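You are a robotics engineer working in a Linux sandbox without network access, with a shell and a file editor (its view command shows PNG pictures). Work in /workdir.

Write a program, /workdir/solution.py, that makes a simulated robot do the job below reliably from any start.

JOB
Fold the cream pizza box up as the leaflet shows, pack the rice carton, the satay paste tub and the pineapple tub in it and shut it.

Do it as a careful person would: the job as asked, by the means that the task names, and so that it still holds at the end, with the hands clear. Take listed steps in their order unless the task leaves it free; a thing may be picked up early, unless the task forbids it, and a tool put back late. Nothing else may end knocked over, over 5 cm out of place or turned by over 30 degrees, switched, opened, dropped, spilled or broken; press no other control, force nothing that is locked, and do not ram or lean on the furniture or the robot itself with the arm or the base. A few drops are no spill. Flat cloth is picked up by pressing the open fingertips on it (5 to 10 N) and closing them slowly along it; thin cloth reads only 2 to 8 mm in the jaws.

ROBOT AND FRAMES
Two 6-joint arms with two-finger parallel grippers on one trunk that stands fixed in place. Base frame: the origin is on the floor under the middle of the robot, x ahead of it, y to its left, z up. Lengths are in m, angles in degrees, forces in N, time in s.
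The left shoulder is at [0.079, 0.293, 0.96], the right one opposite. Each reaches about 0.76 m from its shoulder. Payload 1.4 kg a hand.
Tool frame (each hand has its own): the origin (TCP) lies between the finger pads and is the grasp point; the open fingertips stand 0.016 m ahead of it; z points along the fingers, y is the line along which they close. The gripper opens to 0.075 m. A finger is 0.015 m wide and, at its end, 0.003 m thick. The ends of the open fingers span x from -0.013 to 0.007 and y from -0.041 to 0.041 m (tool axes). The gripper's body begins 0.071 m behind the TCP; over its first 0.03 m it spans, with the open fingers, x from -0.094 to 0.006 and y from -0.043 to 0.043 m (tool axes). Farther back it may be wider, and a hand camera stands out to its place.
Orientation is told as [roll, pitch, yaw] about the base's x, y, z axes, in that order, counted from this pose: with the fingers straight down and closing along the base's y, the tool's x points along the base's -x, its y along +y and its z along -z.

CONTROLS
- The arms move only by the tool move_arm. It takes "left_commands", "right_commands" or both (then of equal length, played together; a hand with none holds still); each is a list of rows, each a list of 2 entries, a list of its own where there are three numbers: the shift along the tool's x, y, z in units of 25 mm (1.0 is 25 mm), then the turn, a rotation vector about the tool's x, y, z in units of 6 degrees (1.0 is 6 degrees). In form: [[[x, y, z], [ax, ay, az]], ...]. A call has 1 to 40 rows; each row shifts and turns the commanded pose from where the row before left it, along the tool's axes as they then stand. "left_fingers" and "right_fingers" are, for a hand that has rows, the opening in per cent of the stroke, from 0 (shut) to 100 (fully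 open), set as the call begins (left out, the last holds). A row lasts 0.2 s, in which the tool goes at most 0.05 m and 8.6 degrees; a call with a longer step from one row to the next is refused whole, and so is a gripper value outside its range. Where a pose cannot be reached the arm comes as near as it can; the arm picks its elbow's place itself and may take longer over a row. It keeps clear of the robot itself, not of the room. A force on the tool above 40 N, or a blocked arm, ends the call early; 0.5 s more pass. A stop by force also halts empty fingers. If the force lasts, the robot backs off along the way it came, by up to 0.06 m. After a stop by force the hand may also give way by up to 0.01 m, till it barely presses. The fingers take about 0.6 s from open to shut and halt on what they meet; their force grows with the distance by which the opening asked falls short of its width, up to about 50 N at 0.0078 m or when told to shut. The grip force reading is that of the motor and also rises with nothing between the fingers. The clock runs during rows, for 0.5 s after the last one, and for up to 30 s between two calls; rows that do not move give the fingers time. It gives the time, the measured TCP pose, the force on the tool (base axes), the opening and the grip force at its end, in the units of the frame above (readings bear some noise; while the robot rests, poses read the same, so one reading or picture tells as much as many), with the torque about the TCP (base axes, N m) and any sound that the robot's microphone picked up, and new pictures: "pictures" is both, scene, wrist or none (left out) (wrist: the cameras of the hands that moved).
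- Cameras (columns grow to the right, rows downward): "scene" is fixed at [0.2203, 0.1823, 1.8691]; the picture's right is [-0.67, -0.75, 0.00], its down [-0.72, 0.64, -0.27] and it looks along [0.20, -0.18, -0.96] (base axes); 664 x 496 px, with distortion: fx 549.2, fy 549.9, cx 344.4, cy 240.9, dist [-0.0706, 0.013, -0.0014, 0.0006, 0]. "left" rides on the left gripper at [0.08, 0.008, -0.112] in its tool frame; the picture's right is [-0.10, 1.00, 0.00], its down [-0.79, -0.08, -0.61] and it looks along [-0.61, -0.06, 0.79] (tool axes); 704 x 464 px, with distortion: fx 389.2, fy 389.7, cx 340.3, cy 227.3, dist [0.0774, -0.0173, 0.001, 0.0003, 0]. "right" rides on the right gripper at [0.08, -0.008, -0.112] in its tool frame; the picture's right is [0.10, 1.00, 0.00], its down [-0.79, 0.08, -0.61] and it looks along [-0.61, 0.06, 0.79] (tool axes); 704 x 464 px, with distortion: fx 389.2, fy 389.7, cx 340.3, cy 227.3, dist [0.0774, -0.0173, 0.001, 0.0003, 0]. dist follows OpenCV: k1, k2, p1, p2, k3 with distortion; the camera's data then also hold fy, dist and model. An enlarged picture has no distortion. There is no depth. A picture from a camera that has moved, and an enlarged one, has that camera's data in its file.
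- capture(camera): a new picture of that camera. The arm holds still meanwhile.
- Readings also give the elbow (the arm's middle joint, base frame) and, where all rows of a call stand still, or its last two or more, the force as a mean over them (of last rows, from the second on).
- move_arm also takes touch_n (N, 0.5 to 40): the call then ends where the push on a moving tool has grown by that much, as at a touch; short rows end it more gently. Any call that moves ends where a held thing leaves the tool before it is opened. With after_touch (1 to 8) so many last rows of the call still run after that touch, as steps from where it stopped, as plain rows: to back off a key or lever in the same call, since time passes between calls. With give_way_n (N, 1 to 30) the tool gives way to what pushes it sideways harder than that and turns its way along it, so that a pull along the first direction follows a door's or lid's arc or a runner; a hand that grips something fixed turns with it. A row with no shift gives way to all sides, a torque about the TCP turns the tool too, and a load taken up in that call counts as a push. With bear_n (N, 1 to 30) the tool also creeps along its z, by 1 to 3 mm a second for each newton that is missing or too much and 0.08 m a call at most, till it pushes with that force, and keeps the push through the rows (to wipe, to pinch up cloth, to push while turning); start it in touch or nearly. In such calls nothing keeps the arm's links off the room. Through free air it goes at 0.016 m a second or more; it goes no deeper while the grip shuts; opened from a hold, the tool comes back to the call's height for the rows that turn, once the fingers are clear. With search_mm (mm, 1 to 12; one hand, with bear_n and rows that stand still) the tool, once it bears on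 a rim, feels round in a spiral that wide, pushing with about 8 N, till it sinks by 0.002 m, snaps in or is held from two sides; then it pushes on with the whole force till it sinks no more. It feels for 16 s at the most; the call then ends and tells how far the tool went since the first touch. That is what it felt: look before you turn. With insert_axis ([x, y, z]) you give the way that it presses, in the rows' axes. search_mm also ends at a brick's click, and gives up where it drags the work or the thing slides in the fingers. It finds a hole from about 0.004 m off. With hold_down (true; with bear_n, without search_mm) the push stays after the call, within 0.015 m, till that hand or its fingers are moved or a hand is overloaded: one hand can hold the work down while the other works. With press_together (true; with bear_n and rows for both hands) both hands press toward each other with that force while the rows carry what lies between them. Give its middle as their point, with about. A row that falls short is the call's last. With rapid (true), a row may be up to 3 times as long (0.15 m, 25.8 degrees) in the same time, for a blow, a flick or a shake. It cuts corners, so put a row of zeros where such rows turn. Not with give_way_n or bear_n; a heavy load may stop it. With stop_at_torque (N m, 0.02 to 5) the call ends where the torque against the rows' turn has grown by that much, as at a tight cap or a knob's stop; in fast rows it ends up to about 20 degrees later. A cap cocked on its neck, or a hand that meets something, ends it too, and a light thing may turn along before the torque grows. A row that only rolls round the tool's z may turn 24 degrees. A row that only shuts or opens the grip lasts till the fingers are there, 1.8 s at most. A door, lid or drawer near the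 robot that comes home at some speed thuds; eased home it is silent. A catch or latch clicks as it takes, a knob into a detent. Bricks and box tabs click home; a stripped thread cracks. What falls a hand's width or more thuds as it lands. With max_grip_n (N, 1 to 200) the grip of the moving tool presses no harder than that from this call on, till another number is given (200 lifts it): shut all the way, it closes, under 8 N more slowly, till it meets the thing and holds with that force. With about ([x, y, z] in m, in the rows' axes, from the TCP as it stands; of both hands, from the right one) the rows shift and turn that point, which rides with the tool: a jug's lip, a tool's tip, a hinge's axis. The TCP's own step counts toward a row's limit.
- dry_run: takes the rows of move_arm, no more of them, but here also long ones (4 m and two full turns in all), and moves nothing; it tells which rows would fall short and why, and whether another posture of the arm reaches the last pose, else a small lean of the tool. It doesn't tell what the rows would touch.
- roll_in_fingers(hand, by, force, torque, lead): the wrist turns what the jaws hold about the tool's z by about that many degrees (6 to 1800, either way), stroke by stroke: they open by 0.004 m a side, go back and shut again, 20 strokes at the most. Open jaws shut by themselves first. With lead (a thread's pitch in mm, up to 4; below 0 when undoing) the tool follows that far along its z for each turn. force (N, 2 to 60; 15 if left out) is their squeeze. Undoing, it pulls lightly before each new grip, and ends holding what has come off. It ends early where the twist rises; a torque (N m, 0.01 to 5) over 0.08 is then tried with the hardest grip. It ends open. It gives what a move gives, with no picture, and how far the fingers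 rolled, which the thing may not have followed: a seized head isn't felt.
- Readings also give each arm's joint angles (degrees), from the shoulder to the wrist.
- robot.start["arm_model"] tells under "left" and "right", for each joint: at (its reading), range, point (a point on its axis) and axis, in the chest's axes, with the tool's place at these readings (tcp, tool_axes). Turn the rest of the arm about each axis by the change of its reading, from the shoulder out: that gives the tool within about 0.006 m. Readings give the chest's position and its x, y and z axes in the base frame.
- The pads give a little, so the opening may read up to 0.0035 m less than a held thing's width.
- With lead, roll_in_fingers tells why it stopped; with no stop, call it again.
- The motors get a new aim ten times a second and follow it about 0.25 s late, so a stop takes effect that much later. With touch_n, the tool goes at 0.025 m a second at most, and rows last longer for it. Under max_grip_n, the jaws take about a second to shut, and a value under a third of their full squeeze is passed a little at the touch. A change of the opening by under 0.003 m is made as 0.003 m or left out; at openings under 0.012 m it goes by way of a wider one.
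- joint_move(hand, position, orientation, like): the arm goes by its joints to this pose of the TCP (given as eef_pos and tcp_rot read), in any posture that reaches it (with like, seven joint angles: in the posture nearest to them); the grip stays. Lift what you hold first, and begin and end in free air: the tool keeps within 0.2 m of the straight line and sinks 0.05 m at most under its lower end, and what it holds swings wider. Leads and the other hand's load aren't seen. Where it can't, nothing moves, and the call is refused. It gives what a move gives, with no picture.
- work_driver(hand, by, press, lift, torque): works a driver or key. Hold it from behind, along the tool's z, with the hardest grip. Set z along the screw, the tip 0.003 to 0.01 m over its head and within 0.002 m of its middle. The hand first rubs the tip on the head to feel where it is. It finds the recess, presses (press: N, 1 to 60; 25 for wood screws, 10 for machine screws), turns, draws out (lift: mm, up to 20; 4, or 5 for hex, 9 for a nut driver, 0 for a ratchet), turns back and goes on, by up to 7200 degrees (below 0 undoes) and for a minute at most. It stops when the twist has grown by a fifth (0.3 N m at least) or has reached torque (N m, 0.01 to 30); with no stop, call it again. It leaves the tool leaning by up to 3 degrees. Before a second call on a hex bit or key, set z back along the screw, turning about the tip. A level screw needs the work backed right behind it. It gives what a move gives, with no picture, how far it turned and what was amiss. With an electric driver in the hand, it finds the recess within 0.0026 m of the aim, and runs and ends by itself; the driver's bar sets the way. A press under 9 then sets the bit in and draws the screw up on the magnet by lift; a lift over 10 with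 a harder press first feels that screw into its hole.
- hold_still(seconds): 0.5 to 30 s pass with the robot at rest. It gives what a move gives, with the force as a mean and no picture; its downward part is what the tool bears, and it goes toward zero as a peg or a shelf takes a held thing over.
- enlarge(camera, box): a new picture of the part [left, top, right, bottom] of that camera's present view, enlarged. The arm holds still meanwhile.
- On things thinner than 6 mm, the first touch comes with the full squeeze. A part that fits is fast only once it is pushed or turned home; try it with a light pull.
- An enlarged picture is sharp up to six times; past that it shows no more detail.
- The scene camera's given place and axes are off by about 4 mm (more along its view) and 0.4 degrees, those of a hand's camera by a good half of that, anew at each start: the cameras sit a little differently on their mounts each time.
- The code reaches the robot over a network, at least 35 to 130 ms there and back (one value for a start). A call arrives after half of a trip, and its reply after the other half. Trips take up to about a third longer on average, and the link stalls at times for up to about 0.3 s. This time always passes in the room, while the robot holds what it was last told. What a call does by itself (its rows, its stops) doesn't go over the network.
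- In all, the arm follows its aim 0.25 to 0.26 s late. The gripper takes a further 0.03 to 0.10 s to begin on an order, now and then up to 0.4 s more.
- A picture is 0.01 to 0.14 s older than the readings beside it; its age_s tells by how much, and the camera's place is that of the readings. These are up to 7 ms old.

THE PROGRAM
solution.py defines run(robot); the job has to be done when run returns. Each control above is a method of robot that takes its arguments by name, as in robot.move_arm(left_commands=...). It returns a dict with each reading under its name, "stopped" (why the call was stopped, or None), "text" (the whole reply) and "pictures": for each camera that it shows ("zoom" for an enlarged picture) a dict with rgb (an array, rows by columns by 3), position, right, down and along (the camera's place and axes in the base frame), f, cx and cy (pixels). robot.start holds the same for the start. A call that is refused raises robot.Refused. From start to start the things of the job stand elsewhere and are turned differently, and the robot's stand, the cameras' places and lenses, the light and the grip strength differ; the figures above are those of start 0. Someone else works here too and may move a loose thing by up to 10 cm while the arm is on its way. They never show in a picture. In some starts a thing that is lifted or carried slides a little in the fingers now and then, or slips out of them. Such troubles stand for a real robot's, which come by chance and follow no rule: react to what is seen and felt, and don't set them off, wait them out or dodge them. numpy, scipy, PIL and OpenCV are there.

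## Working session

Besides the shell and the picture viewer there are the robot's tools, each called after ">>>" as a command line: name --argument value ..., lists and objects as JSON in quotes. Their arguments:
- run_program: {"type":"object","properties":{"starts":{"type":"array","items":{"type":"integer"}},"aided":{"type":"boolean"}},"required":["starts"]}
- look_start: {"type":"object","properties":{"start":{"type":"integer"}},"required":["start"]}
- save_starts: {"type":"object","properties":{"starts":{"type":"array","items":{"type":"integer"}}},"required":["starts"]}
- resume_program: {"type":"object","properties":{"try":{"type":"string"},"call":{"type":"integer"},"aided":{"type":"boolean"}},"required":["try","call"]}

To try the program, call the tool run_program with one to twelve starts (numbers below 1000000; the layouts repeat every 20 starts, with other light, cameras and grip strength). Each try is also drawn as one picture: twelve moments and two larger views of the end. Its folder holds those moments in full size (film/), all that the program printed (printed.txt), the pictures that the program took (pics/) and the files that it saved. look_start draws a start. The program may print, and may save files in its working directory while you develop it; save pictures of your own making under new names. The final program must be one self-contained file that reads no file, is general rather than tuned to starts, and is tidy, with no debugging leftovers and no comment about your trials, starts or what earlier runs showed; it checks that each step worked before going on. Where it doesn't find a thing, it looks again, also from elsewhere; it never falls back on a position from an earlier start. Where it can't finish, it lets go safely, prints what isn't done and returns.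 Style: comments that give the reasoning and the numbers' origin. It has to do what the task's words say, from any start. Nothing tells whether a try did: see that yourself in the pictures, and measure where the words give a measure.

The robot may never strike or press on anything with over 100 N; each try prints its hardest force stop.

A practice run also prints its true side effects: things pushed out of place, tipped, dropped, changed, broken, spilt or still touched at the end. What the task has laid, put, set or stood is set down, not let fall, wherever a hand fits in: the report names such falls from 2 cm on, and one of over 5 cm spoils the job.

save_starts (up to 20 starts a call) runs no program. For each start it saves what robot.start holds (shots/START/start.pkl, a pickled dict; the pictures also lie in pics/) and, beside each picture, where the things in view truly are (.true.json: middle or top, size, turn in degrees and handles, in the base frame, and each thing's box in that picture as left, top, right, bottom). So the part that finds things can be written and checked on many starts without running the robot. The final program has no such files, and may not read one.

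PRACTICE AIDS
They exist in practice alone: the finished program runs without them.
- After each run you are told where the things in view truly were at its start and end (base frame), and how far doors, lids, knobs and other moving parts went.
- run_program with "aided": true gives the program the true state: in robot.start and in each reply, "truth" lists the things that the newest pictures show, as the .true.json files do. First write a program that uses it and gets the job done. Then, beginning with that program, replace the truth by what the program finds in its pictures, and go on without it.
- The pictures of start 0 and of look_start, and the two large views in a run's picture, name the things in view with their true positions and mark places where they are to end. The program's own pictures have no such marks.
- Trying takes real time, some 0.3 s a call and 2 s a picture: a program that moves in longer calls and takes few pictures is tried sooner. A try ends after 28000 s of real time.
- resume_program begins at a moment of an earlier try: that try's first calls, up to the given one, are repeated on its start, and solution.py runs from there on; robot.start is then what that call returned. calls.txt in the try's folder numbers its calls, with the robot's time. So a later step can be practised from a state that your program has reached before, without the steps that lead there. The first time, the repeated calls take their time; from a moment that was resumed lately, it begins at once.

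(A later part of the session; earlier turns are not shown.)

```bash
cd /workdir; cat src/a_base.py src/b_box.py
```

```text
"""Folds the pizza box, packs the rice kit in it and shuts it.

The order is the leaflet's: sides, ears, front wall, inner wall, back wall and lid, wings and flap; then the three
things go in and the lid comes down. Folded card springs back, so each crease is bent well past its angle while
the other hand holds the box. Before each step the box is measured with the cameras, and the step is repeated
if the pictures afterwards show that it fell short.

Units: the base frame is in m; places on the box (its "flat" and "box" frames) are in mm; angles are in degrees.
"""
import re
from contextlib import contextmanager, suppress

import cv2
import numpy as np
from scipy.optimize import least_squares
from scipy.sparse.csgraph import dijkstra
from scipy.spatial import ConvexHull, cKDTree
from scipy.spatial.transform import Rotation

A = np.array
X, Y, UP = np.eye(3)
TABLE = 0.74                # height of the table top, m


class Setback(Exception):
    """A step did not go as meant; it may be tried again after a new look."""


class LostHold(Setback):
    """What the fingers held has left them."""


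class NoWay(Setback):
    """The arms cannot do a step where the box now lies."""


class GiveUp(Exception):
    """The job cannot be finished."""


# ---------------------------------------------------------------------------------------------------- geometry

def sind(a):
    return np.sin(np.radians(a))


def cosd(a):
    return np.cos(np.radians(a))


def dot(a, b):
    return (a * b).sum(-1)


def col(a):
    return np.asarray(a)[..., None]


def norm(v):
    return np.linalg.norm(v, axis=-1)


def unit(v):
    return v / col(norm(v))


def apply(R, v):
    return (R @ col(v))[..., 0]


def heading(a):
    """Level unit vector at this angle from x."""
    return np.stack([cosd(a), sind(a), 0 * sind(a)], -1)


def turn(axis, angle=1.0):
    """Rotation matrices about unit axes (or by rotation vectors, in degrees)."""
    v = np.asarray(axis, float) * col(angle)
    return Rotation.from_rotvec(v.reshape(-1, 3), degrees=True).as_matrix().reshape(v.shape + (3,))


def turned(R, Q):
    """Rotation vector from R to Q, in R's axes."""
    return Rotation.from_matrix(R.T @ Q).as_rotvec(degrees=True)


def axes(z, x):
    """Tool axes with the fingers along z and the camera's side toward x."""
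    z = unit(z)
    x = unit(x - z * col(dot(x, z)))
    return np.stack([x, np.cross(z + 0 * x, x), z + 0 * x], -1)


def grid(*values):
    """All combinations of the values, one array for each."""
    return [g.ravel().astype(float) for g in np.meshgrid(*values, indexing='ij')]


def steps(a, b, most):
    """From a to b in equal steps no longer than most."""
    return np.linspace(a, b, int(abs(b - a) / most) + 2)


def thinned(points, cell):
    return points[np.unique((points / cell).round().astype(int), axis=0, return_index=True)[1]]


def segment_gap(a0, a1, b0, b1):
    """Least distance between the segments a0-a1 and b0-b1."""
    u, v, r = a1 - a0, b1 - b0, a0 - b0
    uu, vv, uv, ur, vr = dot(u, u) + 1e-12, dot(v, v) + 1e-12, dot(u, v), dot(u, r), dot(v, r)
    s = np.clip((uv * vr - ur * vv) / (uu * vv - uv * uv + 1e-14), 0, 1)
    t = np.clip((uv * s + vr) / vv, 0, 1)
    s = np.clip((uv * t - ur) / uu, 0, 1)
    return norm(r + u * col(s) - v * col(t))


class Frame:
    """Where the box lies: origin under the middle of its base, x across, y toward the lid.

    With a tilt it stands on the foot of its front wall, the back raised; x and y still name the untilted place.
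    """

    def __init__(self, x, y, yaw, tilt=0.0):
        self.place = A([x, y, yaw, tilt], float)
        level = turn(UP, yaw)
        self.R = level @ turn(X, tilt)
        self.origin = A([x, y, TABLE]) + (level - self.R) @ A([0, -0.088, 0])
        self.ex, self.ey, self.ez = self.R.T

    def at(self, *mm):
        """Base frame point(s) for box coordinates: at(x, y, z) or at(array)."""
        return self.origin + A(mm if len(mm) > 1 else mm[0], float) @ self.R.T / 1000

    def local(self, p):
        return (p - self.origin) @ self.R * 1000

    def moved(self, dx=0.0, dy=0.0, dyaw=0.0):
        return Frame(*(self.place + [dx, dy, dyaw, 0]))


# -------------------------------------------------------------------------------------------------- kinematics
# Closed-form model of the arms, with the lengths that robot.start["arm_model"] gives. It is needed to weigh
# thousands of hand postures at once, and to turn a wanted force into a command.

SIDE = {'left': 1, 'right': -1}
UPPER_ARM, FOREARM, WRIST, HAND, HAND_OFFSET, ELBOW_KINK = 0.264, 0.2522, 0.074, 0.1665, 0.0437, 13.76
Q_MIN, Q_MAX = A([-148, -88, 2, -88, 2, -118]), A([173, 118, 175, 88, 178, 118])    # 2 degrees inside the ranges
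STIFFNESS = A([80, 80, 80, 10, 10, 10.])    # N m/rad by which each joint pulls toward its command
DOWN = np.diag([-1., 1, -1])                # the tool's axes at roll, pitch and yaw 0
TIP = A([0, 0, 0.016])                      # the shut fingertips in the tool frame


def shoulder(side):
    return A([0.06, 0.3 * side, 0.96])


def ik(side, p, R):
    """Joint angles for tool poses, and the margin to the nearest limit (degrees; 2.5 mm of reach count as one)."""
    x, z = R[..., 0], R[..., 2]
    w = p - HAND_OFFSET * x - HAND * z - shoulder(side)
    swing = np.degrees(np.arctan2(w[..., 1], w[..., 0]))
    out = heading(swing)
    bend = np.degrees(np.arcsin(np.clip(dot(z, np.cross(UP, out)), -1, 1)))
    pitch = np.degrees(np.arctan2(dot(z, out), -z[..., 2]))
    ahead = col(cosd(pitch)) * out + col(sind(pitch)) * UP
    far, high = dot(w, out) - WRIST * sind(pitch) - 0.02, w[..., 2] + WRIST * cosd(pitch)
    spare = UPPER_ARM + FOREARM - np.hypot(far, high)
    span = UPPER_ARM + FOREARM - np.maximum(spare, 1e-6)
    opening = np.arccos(np.clip((UPPER_ARM ** 2 + span ** 2 - FOREARM ** 2) / (2 * UPPER_ARM * span), -1, 1))
    upper = 90 - np.degrees(np.arctan2(high, far) + opening)
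    fore = np.degrees(np.arctan2(far - UPPER_ARM * sind(upper), high - UPPER_ARM * cosd(upper))) % 360 + ELBOW_KINK
    roll = np.degrees(np.arctan2(dot(np.cross(ahead, x), z), -dot(ahead, x)))
    q = np.stack([-side * swing, upper, fore - upper, 180 - pitch - fore, 90 + side * bend, side * roll], -1)
    return q, np.minimum(np.minimum(q - Q_MIN, Q_MAX - q).min(-1), spare * 400)


class Posture:
    """The links of an arm at joint angles q (any number of them): tool pose p, R, Jacobian J and link frames."""

    def __init__(self, side, q):
        out = heading(-side * q[..., 0])
        across = np.cross(UP, out)
        upper, fore, wrist = (col(sind(a)) * out + col(cosd(a)) * UP for a in
                              (q[..., 1], q[..., 1] + q[..., 2] - ELBOW_KINK, q[..., 1:4].sum(-1)))
        j2 = shoulder(side) + 0.02 * out
        j3 = j2 + UPPER_ARM * upper
        j4 = j3 + FOREARM * fore
        j5 = j4 + WRIST * wrist
        ahead = np.cross(wrist, across)
        z = col(sind(q[..., 4])) * wrist - side * col(cosd(q[..., 4])) * across
        x = -col(cosd(q[..., 5])) * ahead + side * col(sind(q[..., 5])) * np.cross(z, ahead)
        self.p, self.R = j5 + HAND_OFFSET * x + HAND * z, axes(z, x)
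        joints = ((-side * UP, shoulder(side)), (across, j2), (across, j3), (across, j4), (side * ahead, j5),
                  (-side * z, j5))
        self.J = np.stack([np.concatenate([np.cross(a, self.p - o), a + 0 * z], -1) for a, o in joints], -1)
        self.links = [(j4, fore, np.cross(across, fore)), (j5, wrist, -ahead), (j5, z, -ahead), (self.p, z, x),
                      (j3, upper, across)]

    def torques(self, force, tip):
        """Joint torques with which the tool point tip pushes with this force."""
        force = force + 0 * self.p
        wrench = np.concatenate([force, np.cross(apply(self.R, tip), force)], -1)
        return apply(np.swapaxes(self.J, -1, -2), wrench)

    def pull(self, force, tip):
        """How far the joints' commands must lie beyond this posture for that push."""
        return np.degrees(self.torques(force, tip) / STIFFNESS)

    def capsules(self, gap):
        """End points of the capsules that stand for the arm, shape (..., capsule, 2, 3)."""
        origins = np.stack([o for o, _, _ in self.links], -2)[..., CAPSULE_LINK, :]
        frames = np.stack([axes(z, x) for _, z, x in self.links], -3)[..., CAPSULE_LINK, :, :]
        ends = CAPSULE_ENDS + (CAPSULE_JAW * gap / 2)[:, None, None] * Y
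        return (ends @ np.swapaxes(frames, -1, -2) + origins[..., None, :]).astype(np.float32)


def _capsules():
    """Link, jaw, two ends and radius (mm), measured in pictures of the arm and with dry_run."""
    rows = [(4, 0, (0, 0, -264), (0, 0, 0), 38), (0, 0, (-35, -35, -250), (-15, 7, -35), 35),
            (0, 0, (0, -9, 9), (-5, 11, 7), 39), (1, 0, (-5, 21, -54), (-15, -9, -24), 28),
            (1, 0, (-72, 0, -1), (8, 0, -2), 33), (2, 0, (0, 0, 0), (0, 0, 60), 30),
            (3, 0, (-44, -44, -96), (-44, 44, -96), 3), (3, 0, (-21, 0, -134), (79, 0, -118), 6),
            (3, 0, (86, 0, -110), (97, 0, -124), 12), (3, 0, (-91, -46, -83), (-91, 46, -83), 3),
            (3, 0, (-4, -45, -77), (-4, 45, -77), 3)]
    for s in (-1, 1):
        rows += [(3, 0, (-91, 46 * s, -83), (-4, 45 * s, -77), 3), (3, s, (8, 2 * s, 18), (-3, 16 * s, -48), 2),
                 (3, s, (-3, 4 * s, 14), (-88, 11 * s, -48), 2), (3, s, (13, 29 * s, -43), (-96, 24 * s, -53), 2),
                 (3, s, (0, 3 * s, 14), (-96, 24 * s, -53), 2), (3, s, (5, 3 * s, 14), (10, 27 * s, -45), 2)]
    link, jaw, a, b, radius = (A(c) for c in zip(*rows))
    return link, jaw, np.stack([a, b], 1) / 1000, radius / 1000


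CAPSULE_LINK, CAPSULE_JAW, CAPSULE_ENDS, CAPSULE_RADIUS = _capsules()
OUTER = CAPSULE_LINK % 4 > 0                # wrist and hand: the parts that come near the table and the trunk
CAMERA = 8                                  # the capsule round the hand's camera

_COUNTS = (norm(np.diff(CAPSULE_ENDS, axis=1)[:, 0]) / np.maximum(CAPSULE_RADIUS, 0.03)).astype(int) + 2
BEAD_CAPSULE, BEAD_SHARE = np.repeat(np.arange(len(_COUNTS)), _COUNTS), np.hstack([np.linspace(0, 1, n) for n in _COUNTS])
BEAD_RADIUS = CAPSULE_RADIUS[BEAD_CAPSULE]


def beads(capsules):
    """The capsules as rows of balls, for distances to things of any shape."""
    a, b = capsules[..., BEAD_CAPSULE, 0, :], capsules[..., BEAD_CAPSULE, 1, :]
    return a + (b - a) * col(BEAD_SHARE)


def arms_gap(a, b):
    """Least distance between two arms, given as capsules."""
    d = segment_gap(a[..., :, None, 0, :], a[..., :, None, 1, :], b[..., None, :, 0, :], b[..., None, :, 1, :])
    return (d - CAPSULE_RADIUS[:, None] - CAPSULE_RADIUS).min((-1, -2))


def body_gap(capsules):
    """Distance of wrist and hand from the trunk (its plate, the arms' feet and the chest between them), and of the
    camera from its own upper arm. At nil, move_arm would stop them."""
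    x, y, z = np.moveaxis(capsules[..., OUTER, :, :], -1, 0)
    plate = np.hypot(np.maximum(x - 0.163, 0), np.maximum(z - 0.865, 0))
    foot = np.hypot(np.maximum(np.hypot(x - 0.06, abs(y) - 0.3) - 0.125, 0), np.maximum(z - 1.0, 0))
    chest = norm(np.maximum(np.stack([x - 0.08, abs(y) - 0.2, z - 1.08], -1), 0))
    own = segment_gap(*(capsules[..., k, end, :] for k in (0, CAMERA) for end in (0, 1)))
    return np.minimum((np.min([plate, foot, chest], 0) - col(CAPSULE_RADIUS[OUTER])).min((-1, -2)),
                      own - CAPSULE_RADIUS[[0, CAMERA]].sum())


def block(x, y, z):
    return np.stack(grid(x, y, z), -1)


# The hand as convex pieces (tool frame, mm). A finger is a wedge that widens away from the camera's side.
FINGER = A([(6, 0, 16), (-6, 0, 16), (6, 3, 16), (-6, 3, 16), (7, 0, -52), (7, 25, -52), (-94, 0, -35),
            (-94, 0, -52), (-94, 20, -35), (-94, 25, -52)], float)
PALM = [block((-94, 6), (-43, 43), (-55, -101)), block((-76, -12), (-32, 32), (-101, -200)),
        block((68, 102), (-22, 22), (-100, -138)), block((-20, 70), (-9, 9), (-114, -142))]
FINGER_FACES, *PALM_FACES = (np.unique(ConvexHull(v / 1000).equations.round(6), axis=0).astype(np.float32)
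                             for v in [FINGER] + PALM)
HAND_CORNERS = np.vstack([block((-94,), (-24, 24), (-36,)), block((7,), (-26, 26), (-48,)),
                          block((-94, 6), (-43, 43), (-60,)), block((100,), (-21, 21), (-105, -135))]) / 1000


def hand_gap(p, R, gap, points, tip=None, spare=0.0):
    """Least distance from the hand, at each pose, to the points; those within spare of tip may touch a finger."""
    v = ((points - p[..., None, :]) @ R).astype(np.float32)

    def outside(faces, v):
        return (v @ faces[:, :3].T + faces[:, 3]).max(-1)

    mirrored = v.copy()
    mirrored[..., 1] = abs(v[..., 1]) - gap / 2
    finger = outside(FINGER_FACES, mirrored)
    if spare:
        finger = np.where(norm(v - tip[..., None, :]) < spare, 1, finger)
    return np.min([finger] + [outside(faces, v) for faces in PALM_FACES], 0).min(-1, initial=1)


# ----------------------------------------------------------------------------------------------------- the box
# The blank's die line, measured in enlarged pictures (mm, flat frame). "-" is the side at x < 0.

CARD = 3.0                  # thickness, mm
WALL = 45.0                 # from a wall's crease to its top, mm


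class Panel:
    """One flat piece of the blank: it turns about axis through pivot, and folds up for angles above 0."""

    def __init__(self, parent, pivot, axis, outline):
        self.parent, self.pivot, self.axis, self.outline = parent, A([*pivot, CARD / 2]), axis, A(outline, float)
        along = unit(np.roll(self.outline, -1, 0) - self.outline)
        self.normals = np.c_[along[:, 1], -along[:, 0]]
        self.offsets = dot(self.normals, self.outline)
        low, high = self.outline.min(0), self.outline.max(0)
        inner = np.stack(grid(*(np.arange(a + 3.5, b, 8) for a, b in zip(low, high))), -1)
        self.inner = inner[self.depth(inner) > 0]
        rim = [np.linspace(a, b, int(norm(b - a) / 4) + 1, endpoint=False)
               for a, b in zip(self.outline, np.roll(self.outline, -1, 0))]
        points = np.vstack([self.inner] + rim)
        self.points = np.c_[points, np.full(len(points), CARD / 2)]

    def depth(self, flat):
        """How far these points lie inside the outline (below 0: outside)."""
        return (self.offsets - flat[..., :2] @ self.normals.T).min(-1)


def _panels():
    def mirrored(half):
        return half + [(-x, y) for x, y in half[::-1]]

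    panels = {
        'base': Panel(None, (0, 0), X, mirrored([(81.5, -86.5), (81.5, 86.5)])),
        'front': Panel('base', (0, -86.5), -X, mirrored([(83, -131.5), (83, -92), (81.5, -86.5)])),
        'top': Panel('front', (0, -131.5), -X, mirrored([(78.7, -138.5), (78.7, -131.5)])),
        'inner': Panel('top', (0, -138.5), -X, mirrored([(75.8, -181.5), (78.7, -138.5)])),
        'back': Panel('base', (0, 86.5), X, mirrored([(81.5, 86.5), (81.5, 131.5)])),
        'lid': Panel('back', (0, 131.5), X, mirrored([(77.5, 131.5), (77.5, 294.6)])),
        'flap': Panel('lid', (0, 294.6), X, mirrored([(72, 294.6), (60.5, 331)]))}
    for s, mark in ((-1, '-'), (1, '+')):
        def sided(points):
            return [(s * x, y) for x, y in points][::s]

        panels['side' + mark] = Panel('base', (s * 81.5, 0), -s * Y, sided(
            [(81.5, -83.5), (126.3, -83.5), (126.3, 83.5), (81.5, 83.5)]))
        panels['front ear' + mark] = Panel('side' + mark, (0, -83.3), -X, sided(
            [(84.5, -142), (115, -142), (124.7, -122), (124.7, -83.5), (84.5, -83.5)]))
        panels['back ear' + mark] = Panel('side' + mark, (0, 83.3), X, sided(
            [(84.5, 83.5), (124.7, 83.5), (124.7, 115.5), (115, 135.3), (84.5, 135.3)]))
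        panels['wing' + mark] = Panel('lid', (s * 77, 0), -s * Y, sided(
            [(77, 138), (84.5, 139.3), (92, 144.3), (99, 152.5), (106.5, 164.3), (113.7, 178.7), (113.7, 273),
             (77, 286.7)]))
    return panels


PANELS = _panels()
CREASES = list(PANELS)[1:]
MARK = {-1: '-', 1: '+'}


def family(name):
    """A panel and all that hang on it."""
    return [name] + [n for child, panel in PANELS.items() if panel.parent == name for n in family(child)]


def apart_from(*names):
    return [n for n in PANELS if not any(n in family(name) for name in names)]


class Box:
    """The box at one moment: its frame and the angle of each crease."""

    def __init__(self, frame, angles=None):
        self.frame, self.angles, self._placed = frame, {**dict.fromkeys(CREASES, 0.0), **(angles or {})}, {}

    def __getitem__(self, crease):
        return self.angles[crease]

    def bent(self, angles):
        return Box(self.frame, {**self.angles, **angles})

    def put(self, frame):
        return Box(frame, self.angles)

    def placed(self, name):
        """Axes and origin of the flat frame as it rides on this panel. Angles may be arrays: many boxes at once."""
        if name not in self._placed:
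            panel = PANELS[name]
            if panel.parent:
                R, o = self.placed(panel.parent)
                Q = turn(panel.axis, self.angles[name])
                self._placed[name] = R @ Q, o + apply(R, panel.pivot - Q @ panel.pivot) / 1000
            else:
                self._placed[name] = self.frame.R, self.frame.origin
        return self._placed[name]

    def along(self, name, direction):
        return apply(self.placed(name)[0], np.asarray(direction, float))

    def at(self, name, flat):
        """Where a point of a panel is; flat z runs from 0 on the outer face to CARD on the inner one."""
        return self.placed(name)[1] + self.along(name, flat) / 1000

    def cloud(self, names=PANELS):
        return np.vstack([self.at(n, PANELS[n].points) for n in names])

    def raised(self, names=PANELS):
        """The points that stand higher than flat card: what a hand could run into."""
        points = self.cloud(names)
        return thinned(points[points[:, 2] > TABLE + 0.005], 0.005)

    def solids(self):
        return [self.at(n, np.c_[p.outline, np.full(len(p.outline), CARD / 2)]) for n, p in PANELS.items()]

    def hides(self, eye, points, names=PANELS):
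        """Whether one of these panels lies between the eye and each point; card within 2 mm of a point is its own."""
        hidden = np.zeros(points.shape[:-1], bool)
        for name in names:
            R, o = self.placed(name)
            a, b = (eye - o) @ R * 1000 - UP * CARD / 2, (points - o) @ R * 1000 - UP * CARD / 2
            behind = (a[..., 2] * b[..., 2] < 0) & (abs(b[..., 2]) > 2)
            a, b = np.broadcast_to(a, b.shape)[behind], b[behind]
            hidden[behind] |= PANELS[name].depth(a + (b - a) * col(a[:, 2] / (a[:, 2] - b[:, 2]))) > -1
        return hidden


def _edges():
    """For each panel, points 4 mm apart on its cut edges and on its own crease, the direction from each into the
    panel, and which of them are on the crease. Slits, and the inner wall's two tabs, are left out."""
    edges = {}
    for name in CREASES:
        panel, rows = PANELS[name], []
        for a, b, n in zip(panel.outline, np.roll(panel.outline, -1, 0), panel.normals):
            count = int(norm(b - a) / 4)
            for p in a + (b - a) * col((np.arange(count) + 0.5) / max(count, 1)):
                crease = norm(np.cross(A([*p, CARD / 2]) - panel.pivot, panel.axis)) < 0.6
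                slit = any(other.depth(p + n * d) > 0 for other in PANELS.values() for d in (1, 2.5, 4))
                if crease or not (slit or (p[1] < -181 and 25 < abs(p[0]) < 65)):
                    rows.append((*p, CARD / 2, *-n, 0, crease))
        edges[name] = A(rows)[:, :3], A(rows)[:, 3:6], A(rows)[:, 6] > 0
    return edges


EDGES = _edges()
```

```bash
cd /workdir; cat src/c_arm.py src/g_route.py src/h_bench.py
```

```text
# ---------------------------------------------------------------------------------------------------- the arms

STROKE = 0.075              # the gripper's full opening, m
YIELD = 0.0006              # m/N by which a loaded fingertip trails even its reading, as the hand's camera shows
FARTHEST = 0.105            # m; a command that lies 0.11 m from the arm is taken for a blockage
NO_FORCE = np.zeros(3)


class Aim:
    """A true pose of the tool, and the force with which its point tip is to push there."""

    def __init__(self, p, R, force=NO_FORCE, tip=TIP):
        self.p, self.R, self.force, self.tip = p, R, force, tip

    @classmethod
    def at(cls, point, R, force=NO_FORCE, tip=TIP):
        """The pose that puts tip at this point."""
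        return cls(point - apply(R, tip), R, force, tip)

    @property
    def point(self):
        return self.p + apply(self.R, self.tip)

    def off(self, shift=0.0, force=NO_FORCE):
        """The same posture, shifted, with another force (none if left out)."""
        return Aim(self.p + shift, self.R, force, self.tip)

    def back(self, distance):
        """Drawn back along the fingers."""
        return self.off(-self.R[..., 2] * distance)


def bend(q, side, errors):
    """True minus read joint angles: a zero error for each joint, and a sag in step with the hand's weight on it."""
    return errors[:6] + errors[6:12] * Posture(side, q).torques(-10 * UP, A([-0.044, 0, -0.1]))


def line(start, end, step, swing=8.3):
    """Poses from start (left out) to end, at most step and swing apart."""
    (p, R), (q, Q) = start, end
    w = turned(R, Q)
    n = int(max(norm(q - p) / step, norm(w) / swing)) + 1
    return [(p + (q - p) * k / n, R @ turn(w * k / n)) for k in range(1, n + 1)]


class Arm:
    """One arm, led in true coordinates. It has no force sensor, but its joints are springs of known stiffness, so a
    push is made by commanding a pose beyond the contact."""

    def __init__(self, rig, name):
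        self.rig, self.name, self.side = rig, name, SIDE[name]
        self.errors = np.zeros(18)      # see bend(); the last six are those of the camera's mount
        self.trim = np.zeros(6)         # what the joints' friction asks for at present
        self.command, self.in_step = self.read_pose(), False
        self.aim, self.busy = Aim(*self.command), False     # busy: it holds something and has to stay

    @property
    def other(self):
        return self.rig.right if self is self.rig.left else self.rig.left

    def read(self, what):
        return np.asarray(self.rig.reply[f'{self.name}_{what}'])

    def read_pose(self):
        return self.read('eef_pos'), Rotation.from_euler('xyz', self.read('tcp_rot'), degrees=True).as_matrix() @ DOWN

    def joints(self):
        """The true joint angles."""
        q = ik(self.side, *self.read_pose())[0]
        return q + bend(q, self.side, self.errors)

    def now(self):
        posture = Posture(self.side, self.joints())
        return Aim(posture.p, posture.R, tip=self.aim.tip)

    def bodies(self):
        """Capsules of the arm as it stands and as it is commanded: move_arm keeps clear of both."""
        q = A([self.joints(), ik(self.side, *self.command)[0]])
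        return Posture(self.side, q).capsules(self.read('finger_gap'))

    def as_read(self, q):
        return q - bend(q, self.side, self.errors)

    def order(self, aim):
        """The pose to command for an aim."""
        q = ik(self.side, aim.p, aim.R)[0]
        q = self.as_read(q) + self.trim + Posture(self.side, q).pull(aim.force, aim.tip)
        posture = Posture(self.side, np.clip(q, Q_MIN - 1.5, Q_MAX + 1.5))
        return posture.p, posture.R

    def move(self, *aims, opening=None, step=0.03, rest=0, **options):
        self.rig.move({self: aims}, {} if opening is None else {self: opening}, step, rest, **options)

    def push(self, aim, **options):
        """A move against card. Card that yields between the fingers is told as a lost hold and ends the call; that is
        no mishap here, so the call is made again."""
        for _ in range(4):
            try:
                return self.move(aim, **options)
            except LostHold:
                if self.other.busy:
                    self.other.move(self.other.aim, step=0.02)

    def grip(self, opening, aim=None, rest=3, **options):
        """Sets the fingers and returns the opening reached."""
        self.push(aim or self.aim, opening=opening, step=0.01, rest=rest, **options)
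        return float(self.read('finger_gap'))

    def settle(self, rounds=2, within=0.0008):
        """In free air: takes out what friction has left between the aim and the arm."""
        for _ in range(rounds):
            now = self.now()
            if norm(now.point - self.aim.point) < within and norm(turned(now.R, self.aim.R)) < 0.7:
                break
            self.trim = np.clip(self.trim + 0.8 * (ik(self.side, self.aim.p, self.aim.R)[0] - self.joints()), -2, 2)
            self.move(self.aim)

    def lead(self, aims, within=0.003, tries=3, most=14.0):
        """Through aims against a resistance that is only roughly known: at each, the command is advanced by what the
        tip still lacks, as long as the push stays under most (N). Returns what it lacks at the last."""
        resting = self.trim
        for aim in aims:
            aim = aim.off(aim.force * YIELD, aim.force)
            q = ik(self.side, aim.p, aim.R)[0]
            posture = Posture(self.side, q)
            for _ in range(tries):
                while norm(self.order(aim)[0] - self.read('eef_pos')) > FARTHEST and norm(self.trim) > 0.5:
                    self.trim = 0.9 * self.trim
                self.push(aim, step=0.02)
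                trim = self.trim + 0.7 * (q - self.joints())
                torques = STIFFNESS * np.radians(trim + posture.pull(aim.force, aim.tip))
                if norm(np.linalg.solve(posture.J.T, torques)[:3]) < max(most, norm(aim.force) + 3):
                    self.trim = trim
                lack = norm(self.now().point - aim.point)
                if lack < within:
                    break
        self.trim = resting
        return lack

    def get_in_step(self):
        """Rows are relative, so the commanded pose has to be known exactly; joint_move sets it outright."""
        self.command = p, R = self.read_pose()
        q = np.insert(ik(self.side, p, R)[0], 2, 0)
        rot = Rotation.from_matrix(R @ DOWN).as_euler('xyz', degrees=True)
        with suppress(self.rig.robot.Refused):      # too near the robot's body: it is tried again on the next way
            self.rig.reply = self.rig.robot.joint_move(hand=self.name, position=p.tolist(), orientation=rot.tolist(),
                                                       like=q.tolist())
            self.in_step = True


class Rig:
    """The robot: both arms, the last reply and what the microphone has heard."""

    def __init__(self, robot):
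        self.robot, self.reply, self.clicks = robot, robot.start, 0
        self.left, self.right = self.arms = Arm(self, 'left'), Arm(self, 'right')

    def move(self, ways, openings, step=0.03, rest=0, **options):
        """Leads one arm or both through their aims, and lets rest more rows pass there."""
        poses = {}
        for arm, aims in ways.items():
            poses[arm] = [arm.command]
            for aim in aims:
                poses[arm] += line(poses[arm][-1], arm.order(aim), step)
            arm.aim = aims[-1]
        for arm, opening in openings.items():
            options[arm.name + '_fingers'] = float(np.clip(opening / STROKE * 100, 0, 100))
        count = max(len(p) for p in poses.values()) - 1 + rest
        for first in range(0, count, 40):
            self._play({arm: (p + p[-1:] * count)[first + 1:min(first + 40, count) + 1] for arm, p in poses.items()},
                       options)

    def _play(self, poses, options):
        rows = {arm.name + '_commands': [[((q - p) @ R / 0.025).tolist(), (turned(R, Q) / 6).tolist()]
                                         for (p, R), (q, Q) in zip([arm.command] + way, way)]
                for arm, way in poses.items()}
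        try:
            self.reply = self.robot.move_arm(**rows, **options)
        except self.robot.Refused as refusal:
            raise Setback(str(refusal)) from refusal
        text, stopped = self.reply['text'], self.reply['stopped']
        self.clicks += sum(row.count('click') for row in text.splitlines() if row.startswith('heard'))
        for arm, way in poses.items():
            arm.command = way[-1]
            arm.in_step &= arm.name + ' hand out of reach' not in text
        if stopped:     # a stop takes the push off both arms
            for arm in self.arms:
                arm.command, arm.in_step = arm.read_pose(), False
            raise (LostHold if 'left the tool' in stopped else Setback)(stopped)
        for way, angle in re.findall(r'short by ([\d.]+) m and ([\d.]+) degrees', text):
            if float(way) > 0.005 or float(angle) > 4:      # less than that is within the joints' give
                raise Setback('an arm fell short of its way')

    def wait(self, seconds):
        self.reply = self.robot.hold_still(seconds=seconds)



# ------------------------------------------------------------------------------------------ ways through the air

ROOMY = 0.03                # m kept from everything on a fast move: the arm trails and sags by a centimetre or two
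PACE = A([6, 6, 7, 7.5, 7.5, 7.5])      # about how far each joint turns in a row, degrees
NO_LOAD = np.zeros((0, 3))


class Space:
    """What one arm has to keep clear of, with its fingers at this opening and these points (tool frame) in them."""

    def __init__(self, arm, room, card, opening, load=NO_LOAD):
        self.arm, self.room, self.opening, self.load = arm, room, opening, load
        self.other = arm.other.bodies()
        self.card = cKDTree(card)

    def measure(self, q):
        """At each posture, the clearance from the room, the other arm and the robot's body (which move_arm guards
        itself, so that half of the margin will do), and the beads that stand for the arm."""
        posture = Posture(self.arm.side, q)
        capsules = posture.capsules(self.opening)
        points = np.concatenate([beads(capsules), posture.p[:, None] + self.load @ np.swapaxes(posture.R, 1, 2)], 1)
        gap = np.min([self.room.gap(points), points[..., 2] - TABLE - CARD / 1000,
                      self.card.query(points, distance_upper_bound=0.1)[0]], 0)
        gap = (gap - np.r_[BEAD_RADIUS, np.zeros(len(self.load))]).min(1)
        body = 2 * body_gap(Posture(self.arm.side, self.arm.as_read(q)).capsules(self.opening))
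        sound = abs(ik(self.arm.side, posture.p, posture.R)[0] - q).max(1) < 1      # not folded back over the shoulder
        return np.c_[gap, arms_gap(capsules[:, None], self.other).min(1), np.where(sound, body, -1)], points

    def standoff(self, aim, opening):
        """For a hand close to the card: a pose above or behind it where its fingers may change from this opening to
        the way's and where the way may begin or end. None if it is clear as it is."""
        z = aim.R[:, 2]
        distances = np.arange(0, 0.09, 0.01)
        p = aim.p + A([UP, -z, unit(UP - z)])[:, None] * col(distances)
        card = self.card.data[norm(self.card.data - aim.p) < 0.25]
        gaps = A([hand_gap(p, aim.R, gap, card) for gap in np.linspace(opening, self.opening, 3)])
        q, margin = ik(self.arm.side, p, aim.R + 0 * col(p))
        others = self.measure(q.reshape(-1, 6))[0][:, 1:].min(1).reshape(margin.shape)
        free = np.all([v >= min(v[0, 0], most) - 0.002 for v, most in ((gaps[0], 0.008), (others, 0.015))], 0) & (margin > 1)
        worth = np.minimum(gaps.min(0), ROOMY) - 0.1 * distances - ~np.logical_and.accumulate(free, 1)
        best = np.unravel_index(worth.argmax(), worth.shape)
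        return Aim(p[best], aim.R) if best[1] else None

    def route(self, start, goal, rng):
        """Corners of the quickest clear way in joint space, or None. Near its ends it may be as tight as they are."""
        ends = A([start, goal])
        end_gaps, end_points = self.measure(ends)

        def clear(q):
            gaps, points = self.measure(q)
            away = norm(points[:, None] - end_points).max(-1)
            return (gaps > np.minimum((end_gaps - 0.003 + 0.15 * col(away)).min(1), ROOMY)).all(1)

        at = Posture(self.arm.side, ends)
        near = [at.p + UP * up - at.R[..., 2] * back for up, back in ((0.05, 0), (0.11, 0), (0, 0.06), (0.05, 0.06))]
        near, margin = ik(self.arm.side, np.vstack(near), np.tile(at.R, (4, 1, 1)))
        spread = rng.normal(size=(150, 6)) * [25, 20, 25, 25, 20, 30] * rng.random((150, 1)) * 1.5
        loose = np.clip(start + (goal - start) * rng.random((150, 1)) + [0, -8, -4, 8, 0, 0] + spread, Q_MIN, Q_MAX)
        loose = loose[Posture(self.arm.side, loose).R[:, 2, 2] < (-0.7 if len(self.load) else -0.2)]
        nodes = np.vstack([near[margin > 0], loose])
        nodes = np.vstack([ends, nodes[clear(nodes)][:45]])
        cost, checked = (abs(nodes[:, None] - nodes) / PACE).max(-1) + 1.5, set()
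        for _ in range(250):
            total, before = dijkstra(cost, indices=1, return_predecessors=True)
            if np.isinf(total[0]):
                break
            path = [0]
            while path[-1] != 1:
                path.append(before[path[-1]])
            for i, j in zip(path, path[1:]):
                if (i, j) not in checked and not clear(np.linspace(nodes[i], nodes[j], int(cost[i, j] * 2.5))).all():
                    cost[i, j] = cost[j, i] = np.inf
                    break
                checked.add((i, j))
            else:
                return nodes[path]
        return None


def paced(side, corners):
    """Aims along these corners, each a little less than a row's limit (50 mm, 8.6 degrees) from the last."""
    aims = []
    for a, b in zip(corners, corners[1:]):
        fine = Posture(side, np.linspace(a, b, 60))
        swing = np.degrees(Rotation.from_matrix(np.swapaxes(fine.R[:-1], 1, 2) @ fine.R[1:]).magnitude())
        rows = np.r_[0, np.maximum(norm(np.diff(fine.p, axis=0)) / 0.044, swing / 7.8).cumsum()]
        share = np.interp(np.linspace(0, rows[-1], int(rows[-1]) + 2)[1:], rows, np.linspace(0, 1, 60))
        taken = Posture(side, a + (b - a) * col(share))
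        aims += map(Aim, taken.p, taken.R)
    return aims


WORKPLACE = Frame(0.39, 0.08, 0)       # about where the work is done


def rest_aim(side, eye):
    """High and out to the arm's own side, as far as it takes to leave the scene camera a free view of the work."""
    swings = np.arange(30, 111, 10) * side
    p, R = shoulder(side) + 0.22 * heading(swings) + 0.03 * UP, turn(UP, swings) @ turn(Y, -15) @ DOWN
    a, b = np.moveaxis(Posture(side, ik(side, p, R)[0]).capsules(STROKE)[:, None], -2, 0)
    hidden = (segment_gap(a, b, Box(WORKPLACE).cloud()[::40, None], eye) < CAPSULE_RADIUS + 0.02).any(-1)
    best = hidden.mean(1).round(1).argmin()
    return Aim(p[best], R[best])


# ------------------------------------------------------------------------------------------ moving and looking

class Bench:
    """The robot with all that it knows: the room, the box and its own errors."""

    def __init__(self, robot):
        self.rig, self.room, self.box = Rig(robot), Room(), None
        self.left, self.right = self.arms = self.rig.arms
        self.rng = np.random.default_rng(0)
        self.scene, self.scene_errors = Camera.told(robot.start['pictures']['scene']), np.zeros(6)
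        self.rests = {arm: rest_aim(arm.side, self.scene.position) for arm in self.arms}
        self.tints, self.sightings, self.guesses = {}, [], []
        self.grip = self.held_at = self.load = None     # how and where the tray is held; the item being carried
        self.mounts = {arm: carried(Camera.told(robot.start['pictures'][arm.name]), arm.read_pose(),
                                    (np.zeros(3), np.eye(3))) for arm in self.arms}
        self.fingers = {arm: mount.cover(hand_solids(np.zeros(3), np.eye(3), STROKE), 10)
                        for arm, mount in self.mounts.items()}

    def card(self):
        """Where card stands up, or may do so as far as is known."""
        return np.vstack([NO_LOAD] + [box.raised() for box in [self.box] + self.guesses if box])

    def go(self, arm, aim, opening, load=NO_LOAD):
        """Takes an arm through the air to an aim, and checks that it has arrived. A fast arm cuts corners, so the
        pieces close to the card are straight and slow."""
        arm.trim = np.zeros(6)
        space = Space(arm, self.room, self.card(), opening, load)
        start, end = (None if len(load) else space.standoff(*at) for at in
                      ((arm.now(), arm.read('finger_gap')), (aim, opening)))
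        if start:
            arm.move(start, step=0.02)
        for last_try in (False, True):
            if not arm.in_step:
                arm.get_in_step()
            over = end or aim
            corners = self.route(arm, ik(arm.side, over.p, over.R)[0], opening, load)
            try:
                arm.move(*paced(arm.side, corners)[:-1], over, opening=None if len(load) else opening, step=0.049)
                now = arm.now()
                if norm(now.p - over.p) < 0.02 and norm(turned(now.R, over.R)) < 5:
                    break
                arm.in_step = False
                raise Setback(f'the {arm.name} arm has not arrived')
            except Setback:
                if last_try or self.rig.reply['stopped']:
                    raise
        if end:
            arm.move(aim, step=0.02)

    def route(self, arm, goal, opening, load):
        """A clear way for an arm; the other one, if idle and in the way, is sent to rest."""
        for last_try in (arm.other.busy, True):
            space = Space(arm, self.room, self.card(), opening, load)
            if last_try or arms_gap(Posture(arm.side, goal).capsules(opening), space.other).min() > ROOMY:
                corners = space.route(np.clip(arm.joints(), Q_MIN, Q_MAX), goal, self.rng)
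                if corners is not None:
                    return corners
            if last_try:
                raise Setback(f'no clear way for the {arm.name} arm')
            with self.staying(arm):
                self.rest(arm.other)

    def rest(self, arm):
        self.go(arm, self.rests[arm], STROKE)

    @staticmethod
    @contextmanager
    def staying(arm):
        was, arm.busy = arm.busy, True
        try:
            yield
        finally:
            arm.busy = was

    def take(self, arm=None, of=None):
        """A picture from an arm's camera, or from the scene camera, enlarged to the points of."""
        name, robot = arm.name if arm else 'scene', self.rig.robot
        if of is None:
            picture = robot.capture(camera=name)['pictures'][name]
        else:
            pixels, size = self.scene.nudged(self.scene_errors).project(of), self.scene.size
            half = size * min(((np.ptp(pixels, axis=0) + 40) / size).max(), 1) / 2
            middle = np.clip((pixels.min(0) + pixels.max(0)) / 2, half, size - half)
            part = np.r_[middle - half, middle + half].astype(int).tolist()
            picture = robot.enlarge(camera=name, box=part)['pictures']['zoom']
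        shot, solids = Shot(picture, arm), [TRUNK]
        for each in self.arms:
            posture, gap = Posture(each.side, each.joints()), each.read('finger_gap')
            solids += hand_solids(posture.p, posture.R, gap, 1 if each is arm else len(PALM))
            solids += [(ends[:, None] + radius * block(*[(-1, 1)] * 3)).reshape(-1, 3) for ends, radius, link in
                       zip(posture.capsules(gap), CAPSULE_RADIUS, CAPSULE_LINK) if link != 3 and each is not arm]
        view = View(shot.camera(arm.errors if arm else self.scene_errors), solids, self.tints.get(name))
        view.shot, self.tints[name] = shot, view.tint
        return view

    def viewpoints(self, arm, points, reach=(0.2, 0.4), height=0.0):
        """Clear postures from which the arm's camera sees the points; how well (to 1); where the camera then is."""
        a, b, c, d, e, f = self.rng.random((6, 2500))
        mount, steep = self.mounts[arm], col(35 + 53 * a)
        sight = heading(360 * b) * cosd(steep) - UP * sind(steep)
        eye = points.mean(0) - sight * col(np.interp(c, (0, 1), reach))
        # The fingers hide the picture's lower part, so the middle of the points is put above that of the picture.
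        R = axes(sight, heading(360 * d)) @ turn(np.c_[-22 * e, 30 * f - 15, 0 * e]) @ mount.R.T
        p = eye - R @ mount.position
        q, margin = ik(arm.side, p, R)
        keep = (margin > 8) & (p[:, 2] > TABLE + height) & (R[:, 2, 2] < -0.3)
        p, R, q, eye = p[keep], R[keep], q[keep], eye[keep]
        keep = Space(arm, self.room, self.card(), STROKE).measure(q)[0].min(1) > ROOMY + 0.005
        p, R, q, eye = p[keep], R[keep], q[keep], eye[keep]
        points = points[::len(points) // 60 + 1]
        pixels, rays = mount.project((points - p[:, None]) @ R), points - eye[:, None]
        column, row = np.moveaxis(np.clip(pixels.astype(int), 0, mount.size - 1), -1, 0)
        seen = mount.sees(pixels, 15) & ~self.fingers[arm][row, column] & (unit(rays)[..., 2] < -0.4)
        if self.box:
            seen &= ~self.box.hides(eye[:, None], points + 0 * rays)
        return q, (seen * np.minimum(0.28 / norm(rays), 1)).mean(1), eye

    def visit(self, arm, q):
        posture = Posture(arm.side, q)
        self.go(arm, Aim(posture.p, posture.R), STROKE)
        return self.take(arm)

    def glance(self, arm, points, unlike=(), **options):
        """A picture of the points from a good place close by, not in the scene camera's way nor like these views."""
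        q, worth, eye = self.viewpoints(arm, points, **options)
        if not len(q):
            return self.take(arm)
        middle, arm_beads = points.mean(0), beads(Posture(arm.side, q).capsules(STROKE))
        in_the_way = segment_gap(arm_beads, arm_beads, middle, self.scene.position).min(1)
        worth = worth - 0.008 * (abs(q - arm.joints()) / PACE).max(1) - 1.5 * np.maximum(0.14 - in_the_way, 0)
        for view in unlike:
            worth -= 0.5 * np.maximum(1 - norm(unit(eye - middle) - unit(view.camera.position - middle)) / 0.7, 0)
        return self.visit(arm, q[worth.argmax()])

    def tour(self, arm, points, count):
        """Pictures of the points from postures as unlike each other as may be."""
        q, worth, _ = self.viewpoints(arm, points, (0.22, 0.5), 0.11)
        good = np.argsort(-worth)[:max(30, (worth > 0.6 * worth.max(initial=0)).sum())]
        chosen = list(good[:1])
        while 0 < len(chosen) < count:
            unlike = norm((q[good, None] - q[chosen]) / [30, 30, 30, 30, 25, 70]).min(1)
            chosen.append(good[np.argmax(unlike * worth[good])])
        views = []
        while chosen:
            chosen.sort(key=lambda k: -(abs(q[k] - arm.joints()) / PACE).max())
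            views.append(self.visit(arm, q[chosen.pop()]))
        return views

    def find_blank(self):
        """Searches the table for the flat blank: with the scene camera, and with the hands' if that leaves doubt."""
        for arm in sorted(self.arms, key=lambda arm: -arm.side * arm.command[0][1]):
            self.rest(arm)
        views = [self.take()]
        for arm in (self.left, self.right, self.left, None):
            box, score = seek_box(views, Box(WORKPLACE), 180, 0.45)
            if score > 0.6 or not arm:      # a blank in full view scores 0.8, other light things under 0.5
                break
            area = WORKPLACE.at(block((-100, 0, 100), 80 + 120 * arm.side + A([-120, 0, 120]), (0,)))
            views.append(self.glance(arm, area, views[1:], reach=(0.35, 0.5), height=0.15))
        self.box = blank_in(views[0], box)

    def calibrate(self, count, rough):
        """Both arms tour the flat blank; the errors are then fitted to these and all earlier sightings of it."""
        rim = np.vstack([self.box.at(name, flat[~crease]) for name, (flat, _, crease) in EDGES.items()])
        for arm in self.arms:
            self.rest(arm)
        views = [self.take(of=rim)]
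        for arm in self.arms:
            views += self.tour(arm, rim, count)
            self.rest(arm)
        views.append(self.take(of=rim))
        before, after = (blank_in(view, seek_box([view], self.box, 21, 0.12)[0]) for view in (views[0], views[-1]))
        if norm(before.cloud() - after.cloud()).max() > 0.005:
            raise Setback('the blank was moved while it was being measured')
        for first in (rough, False):
            found = [(view.shot, self.box.frame, sight_blank(view, self.box, first)) for view in views]
            found = [(shot, frame, *sight) for shot, frame, sight in found if sight]
            if min(sum(sighting[0].arm is arm for sighting in found) for arm in self.arms) < count / 2:
                raise Setback('the hands do not see the blank where it was thought to be')
            errors, frames = fit_errors(self.rig, self.sightings + found)
            self.box = Box(frames[-1])
            for view in views:
                view.camera = view.shot.camera(errors[view.shot.arm])
        self.left.errors, self.right.errors, self.scene_errors = errors[self.left], errors[self.right], errors[None]
        self.sightings += found
        return views

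    def find_room(self, views):
        for attempt in range(4):
            missing = self.room.survey(views, self.box)
            if attempt and not missing:
                break
            board = self.room.board or Frame(0.42, -0.2, 0)
            views.append(self.glance(self.right, board.at(block((-70, 0, 70), (-120, -60, 0, 60, 120), (30,))), views[-1:]))
        else:
            raise GiveUp('finding the ' + ' and '.join(missing))
        for item in self.room.items:
            item.frame = self.room.board
            if not any(self.spot(item, view, 0.2) for view in views[::-1][:3]):
                item.frame = None

    def spot(self, item, view, within):
        score, frame = item.seek(view, item.frame.origin, within, item.foot)
        if score > 0.5:
            item.frame = frame
        return score > 0.5

    def find(self, item):
        raise GiveUp('finding the ' + item.name)

    def confirm(self, arm):
        views = [self.take(arm), self.take(of=self.box.cloud())]

    def views_of(self, box, names):
        """Pictures of the named panels: two from the hands that are free, and the scene camera's."""
        points = np.vstack([box.at(name, EDGES[name][0]) for name in names])
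        free, views = [arm for arm in self.arms if not arm.busy], []
        free.sort(key=lambda arm: -arm.now().point[2])
        for arm in (free * 2)[:2]:
            views.append(self.glance(arm, points, views))
        return views + [self.take(of=box.cloud())]

    def look(self, *doubts):
        low, self.box, high = (self.box.bent({name: values[k] for doubt in doubts for name, values in doubt.items()})
                               for k in range(3))
        self.guesses = [low, high]
        named = [name for doubt in doubts for name in doubt]
        names = list(dict.fromkeys([m for name in named for m in family(name)] * 1 + ['side-', 'side+', 'front', 'back']))
        self.box = self.track(self.views_of(self.box, names if named else CREASES), self.box, doubts)
        self.guesses = []

    def track(self, views, box, doubts):
        return box

    def look_afresh(self):
        self.look()
```

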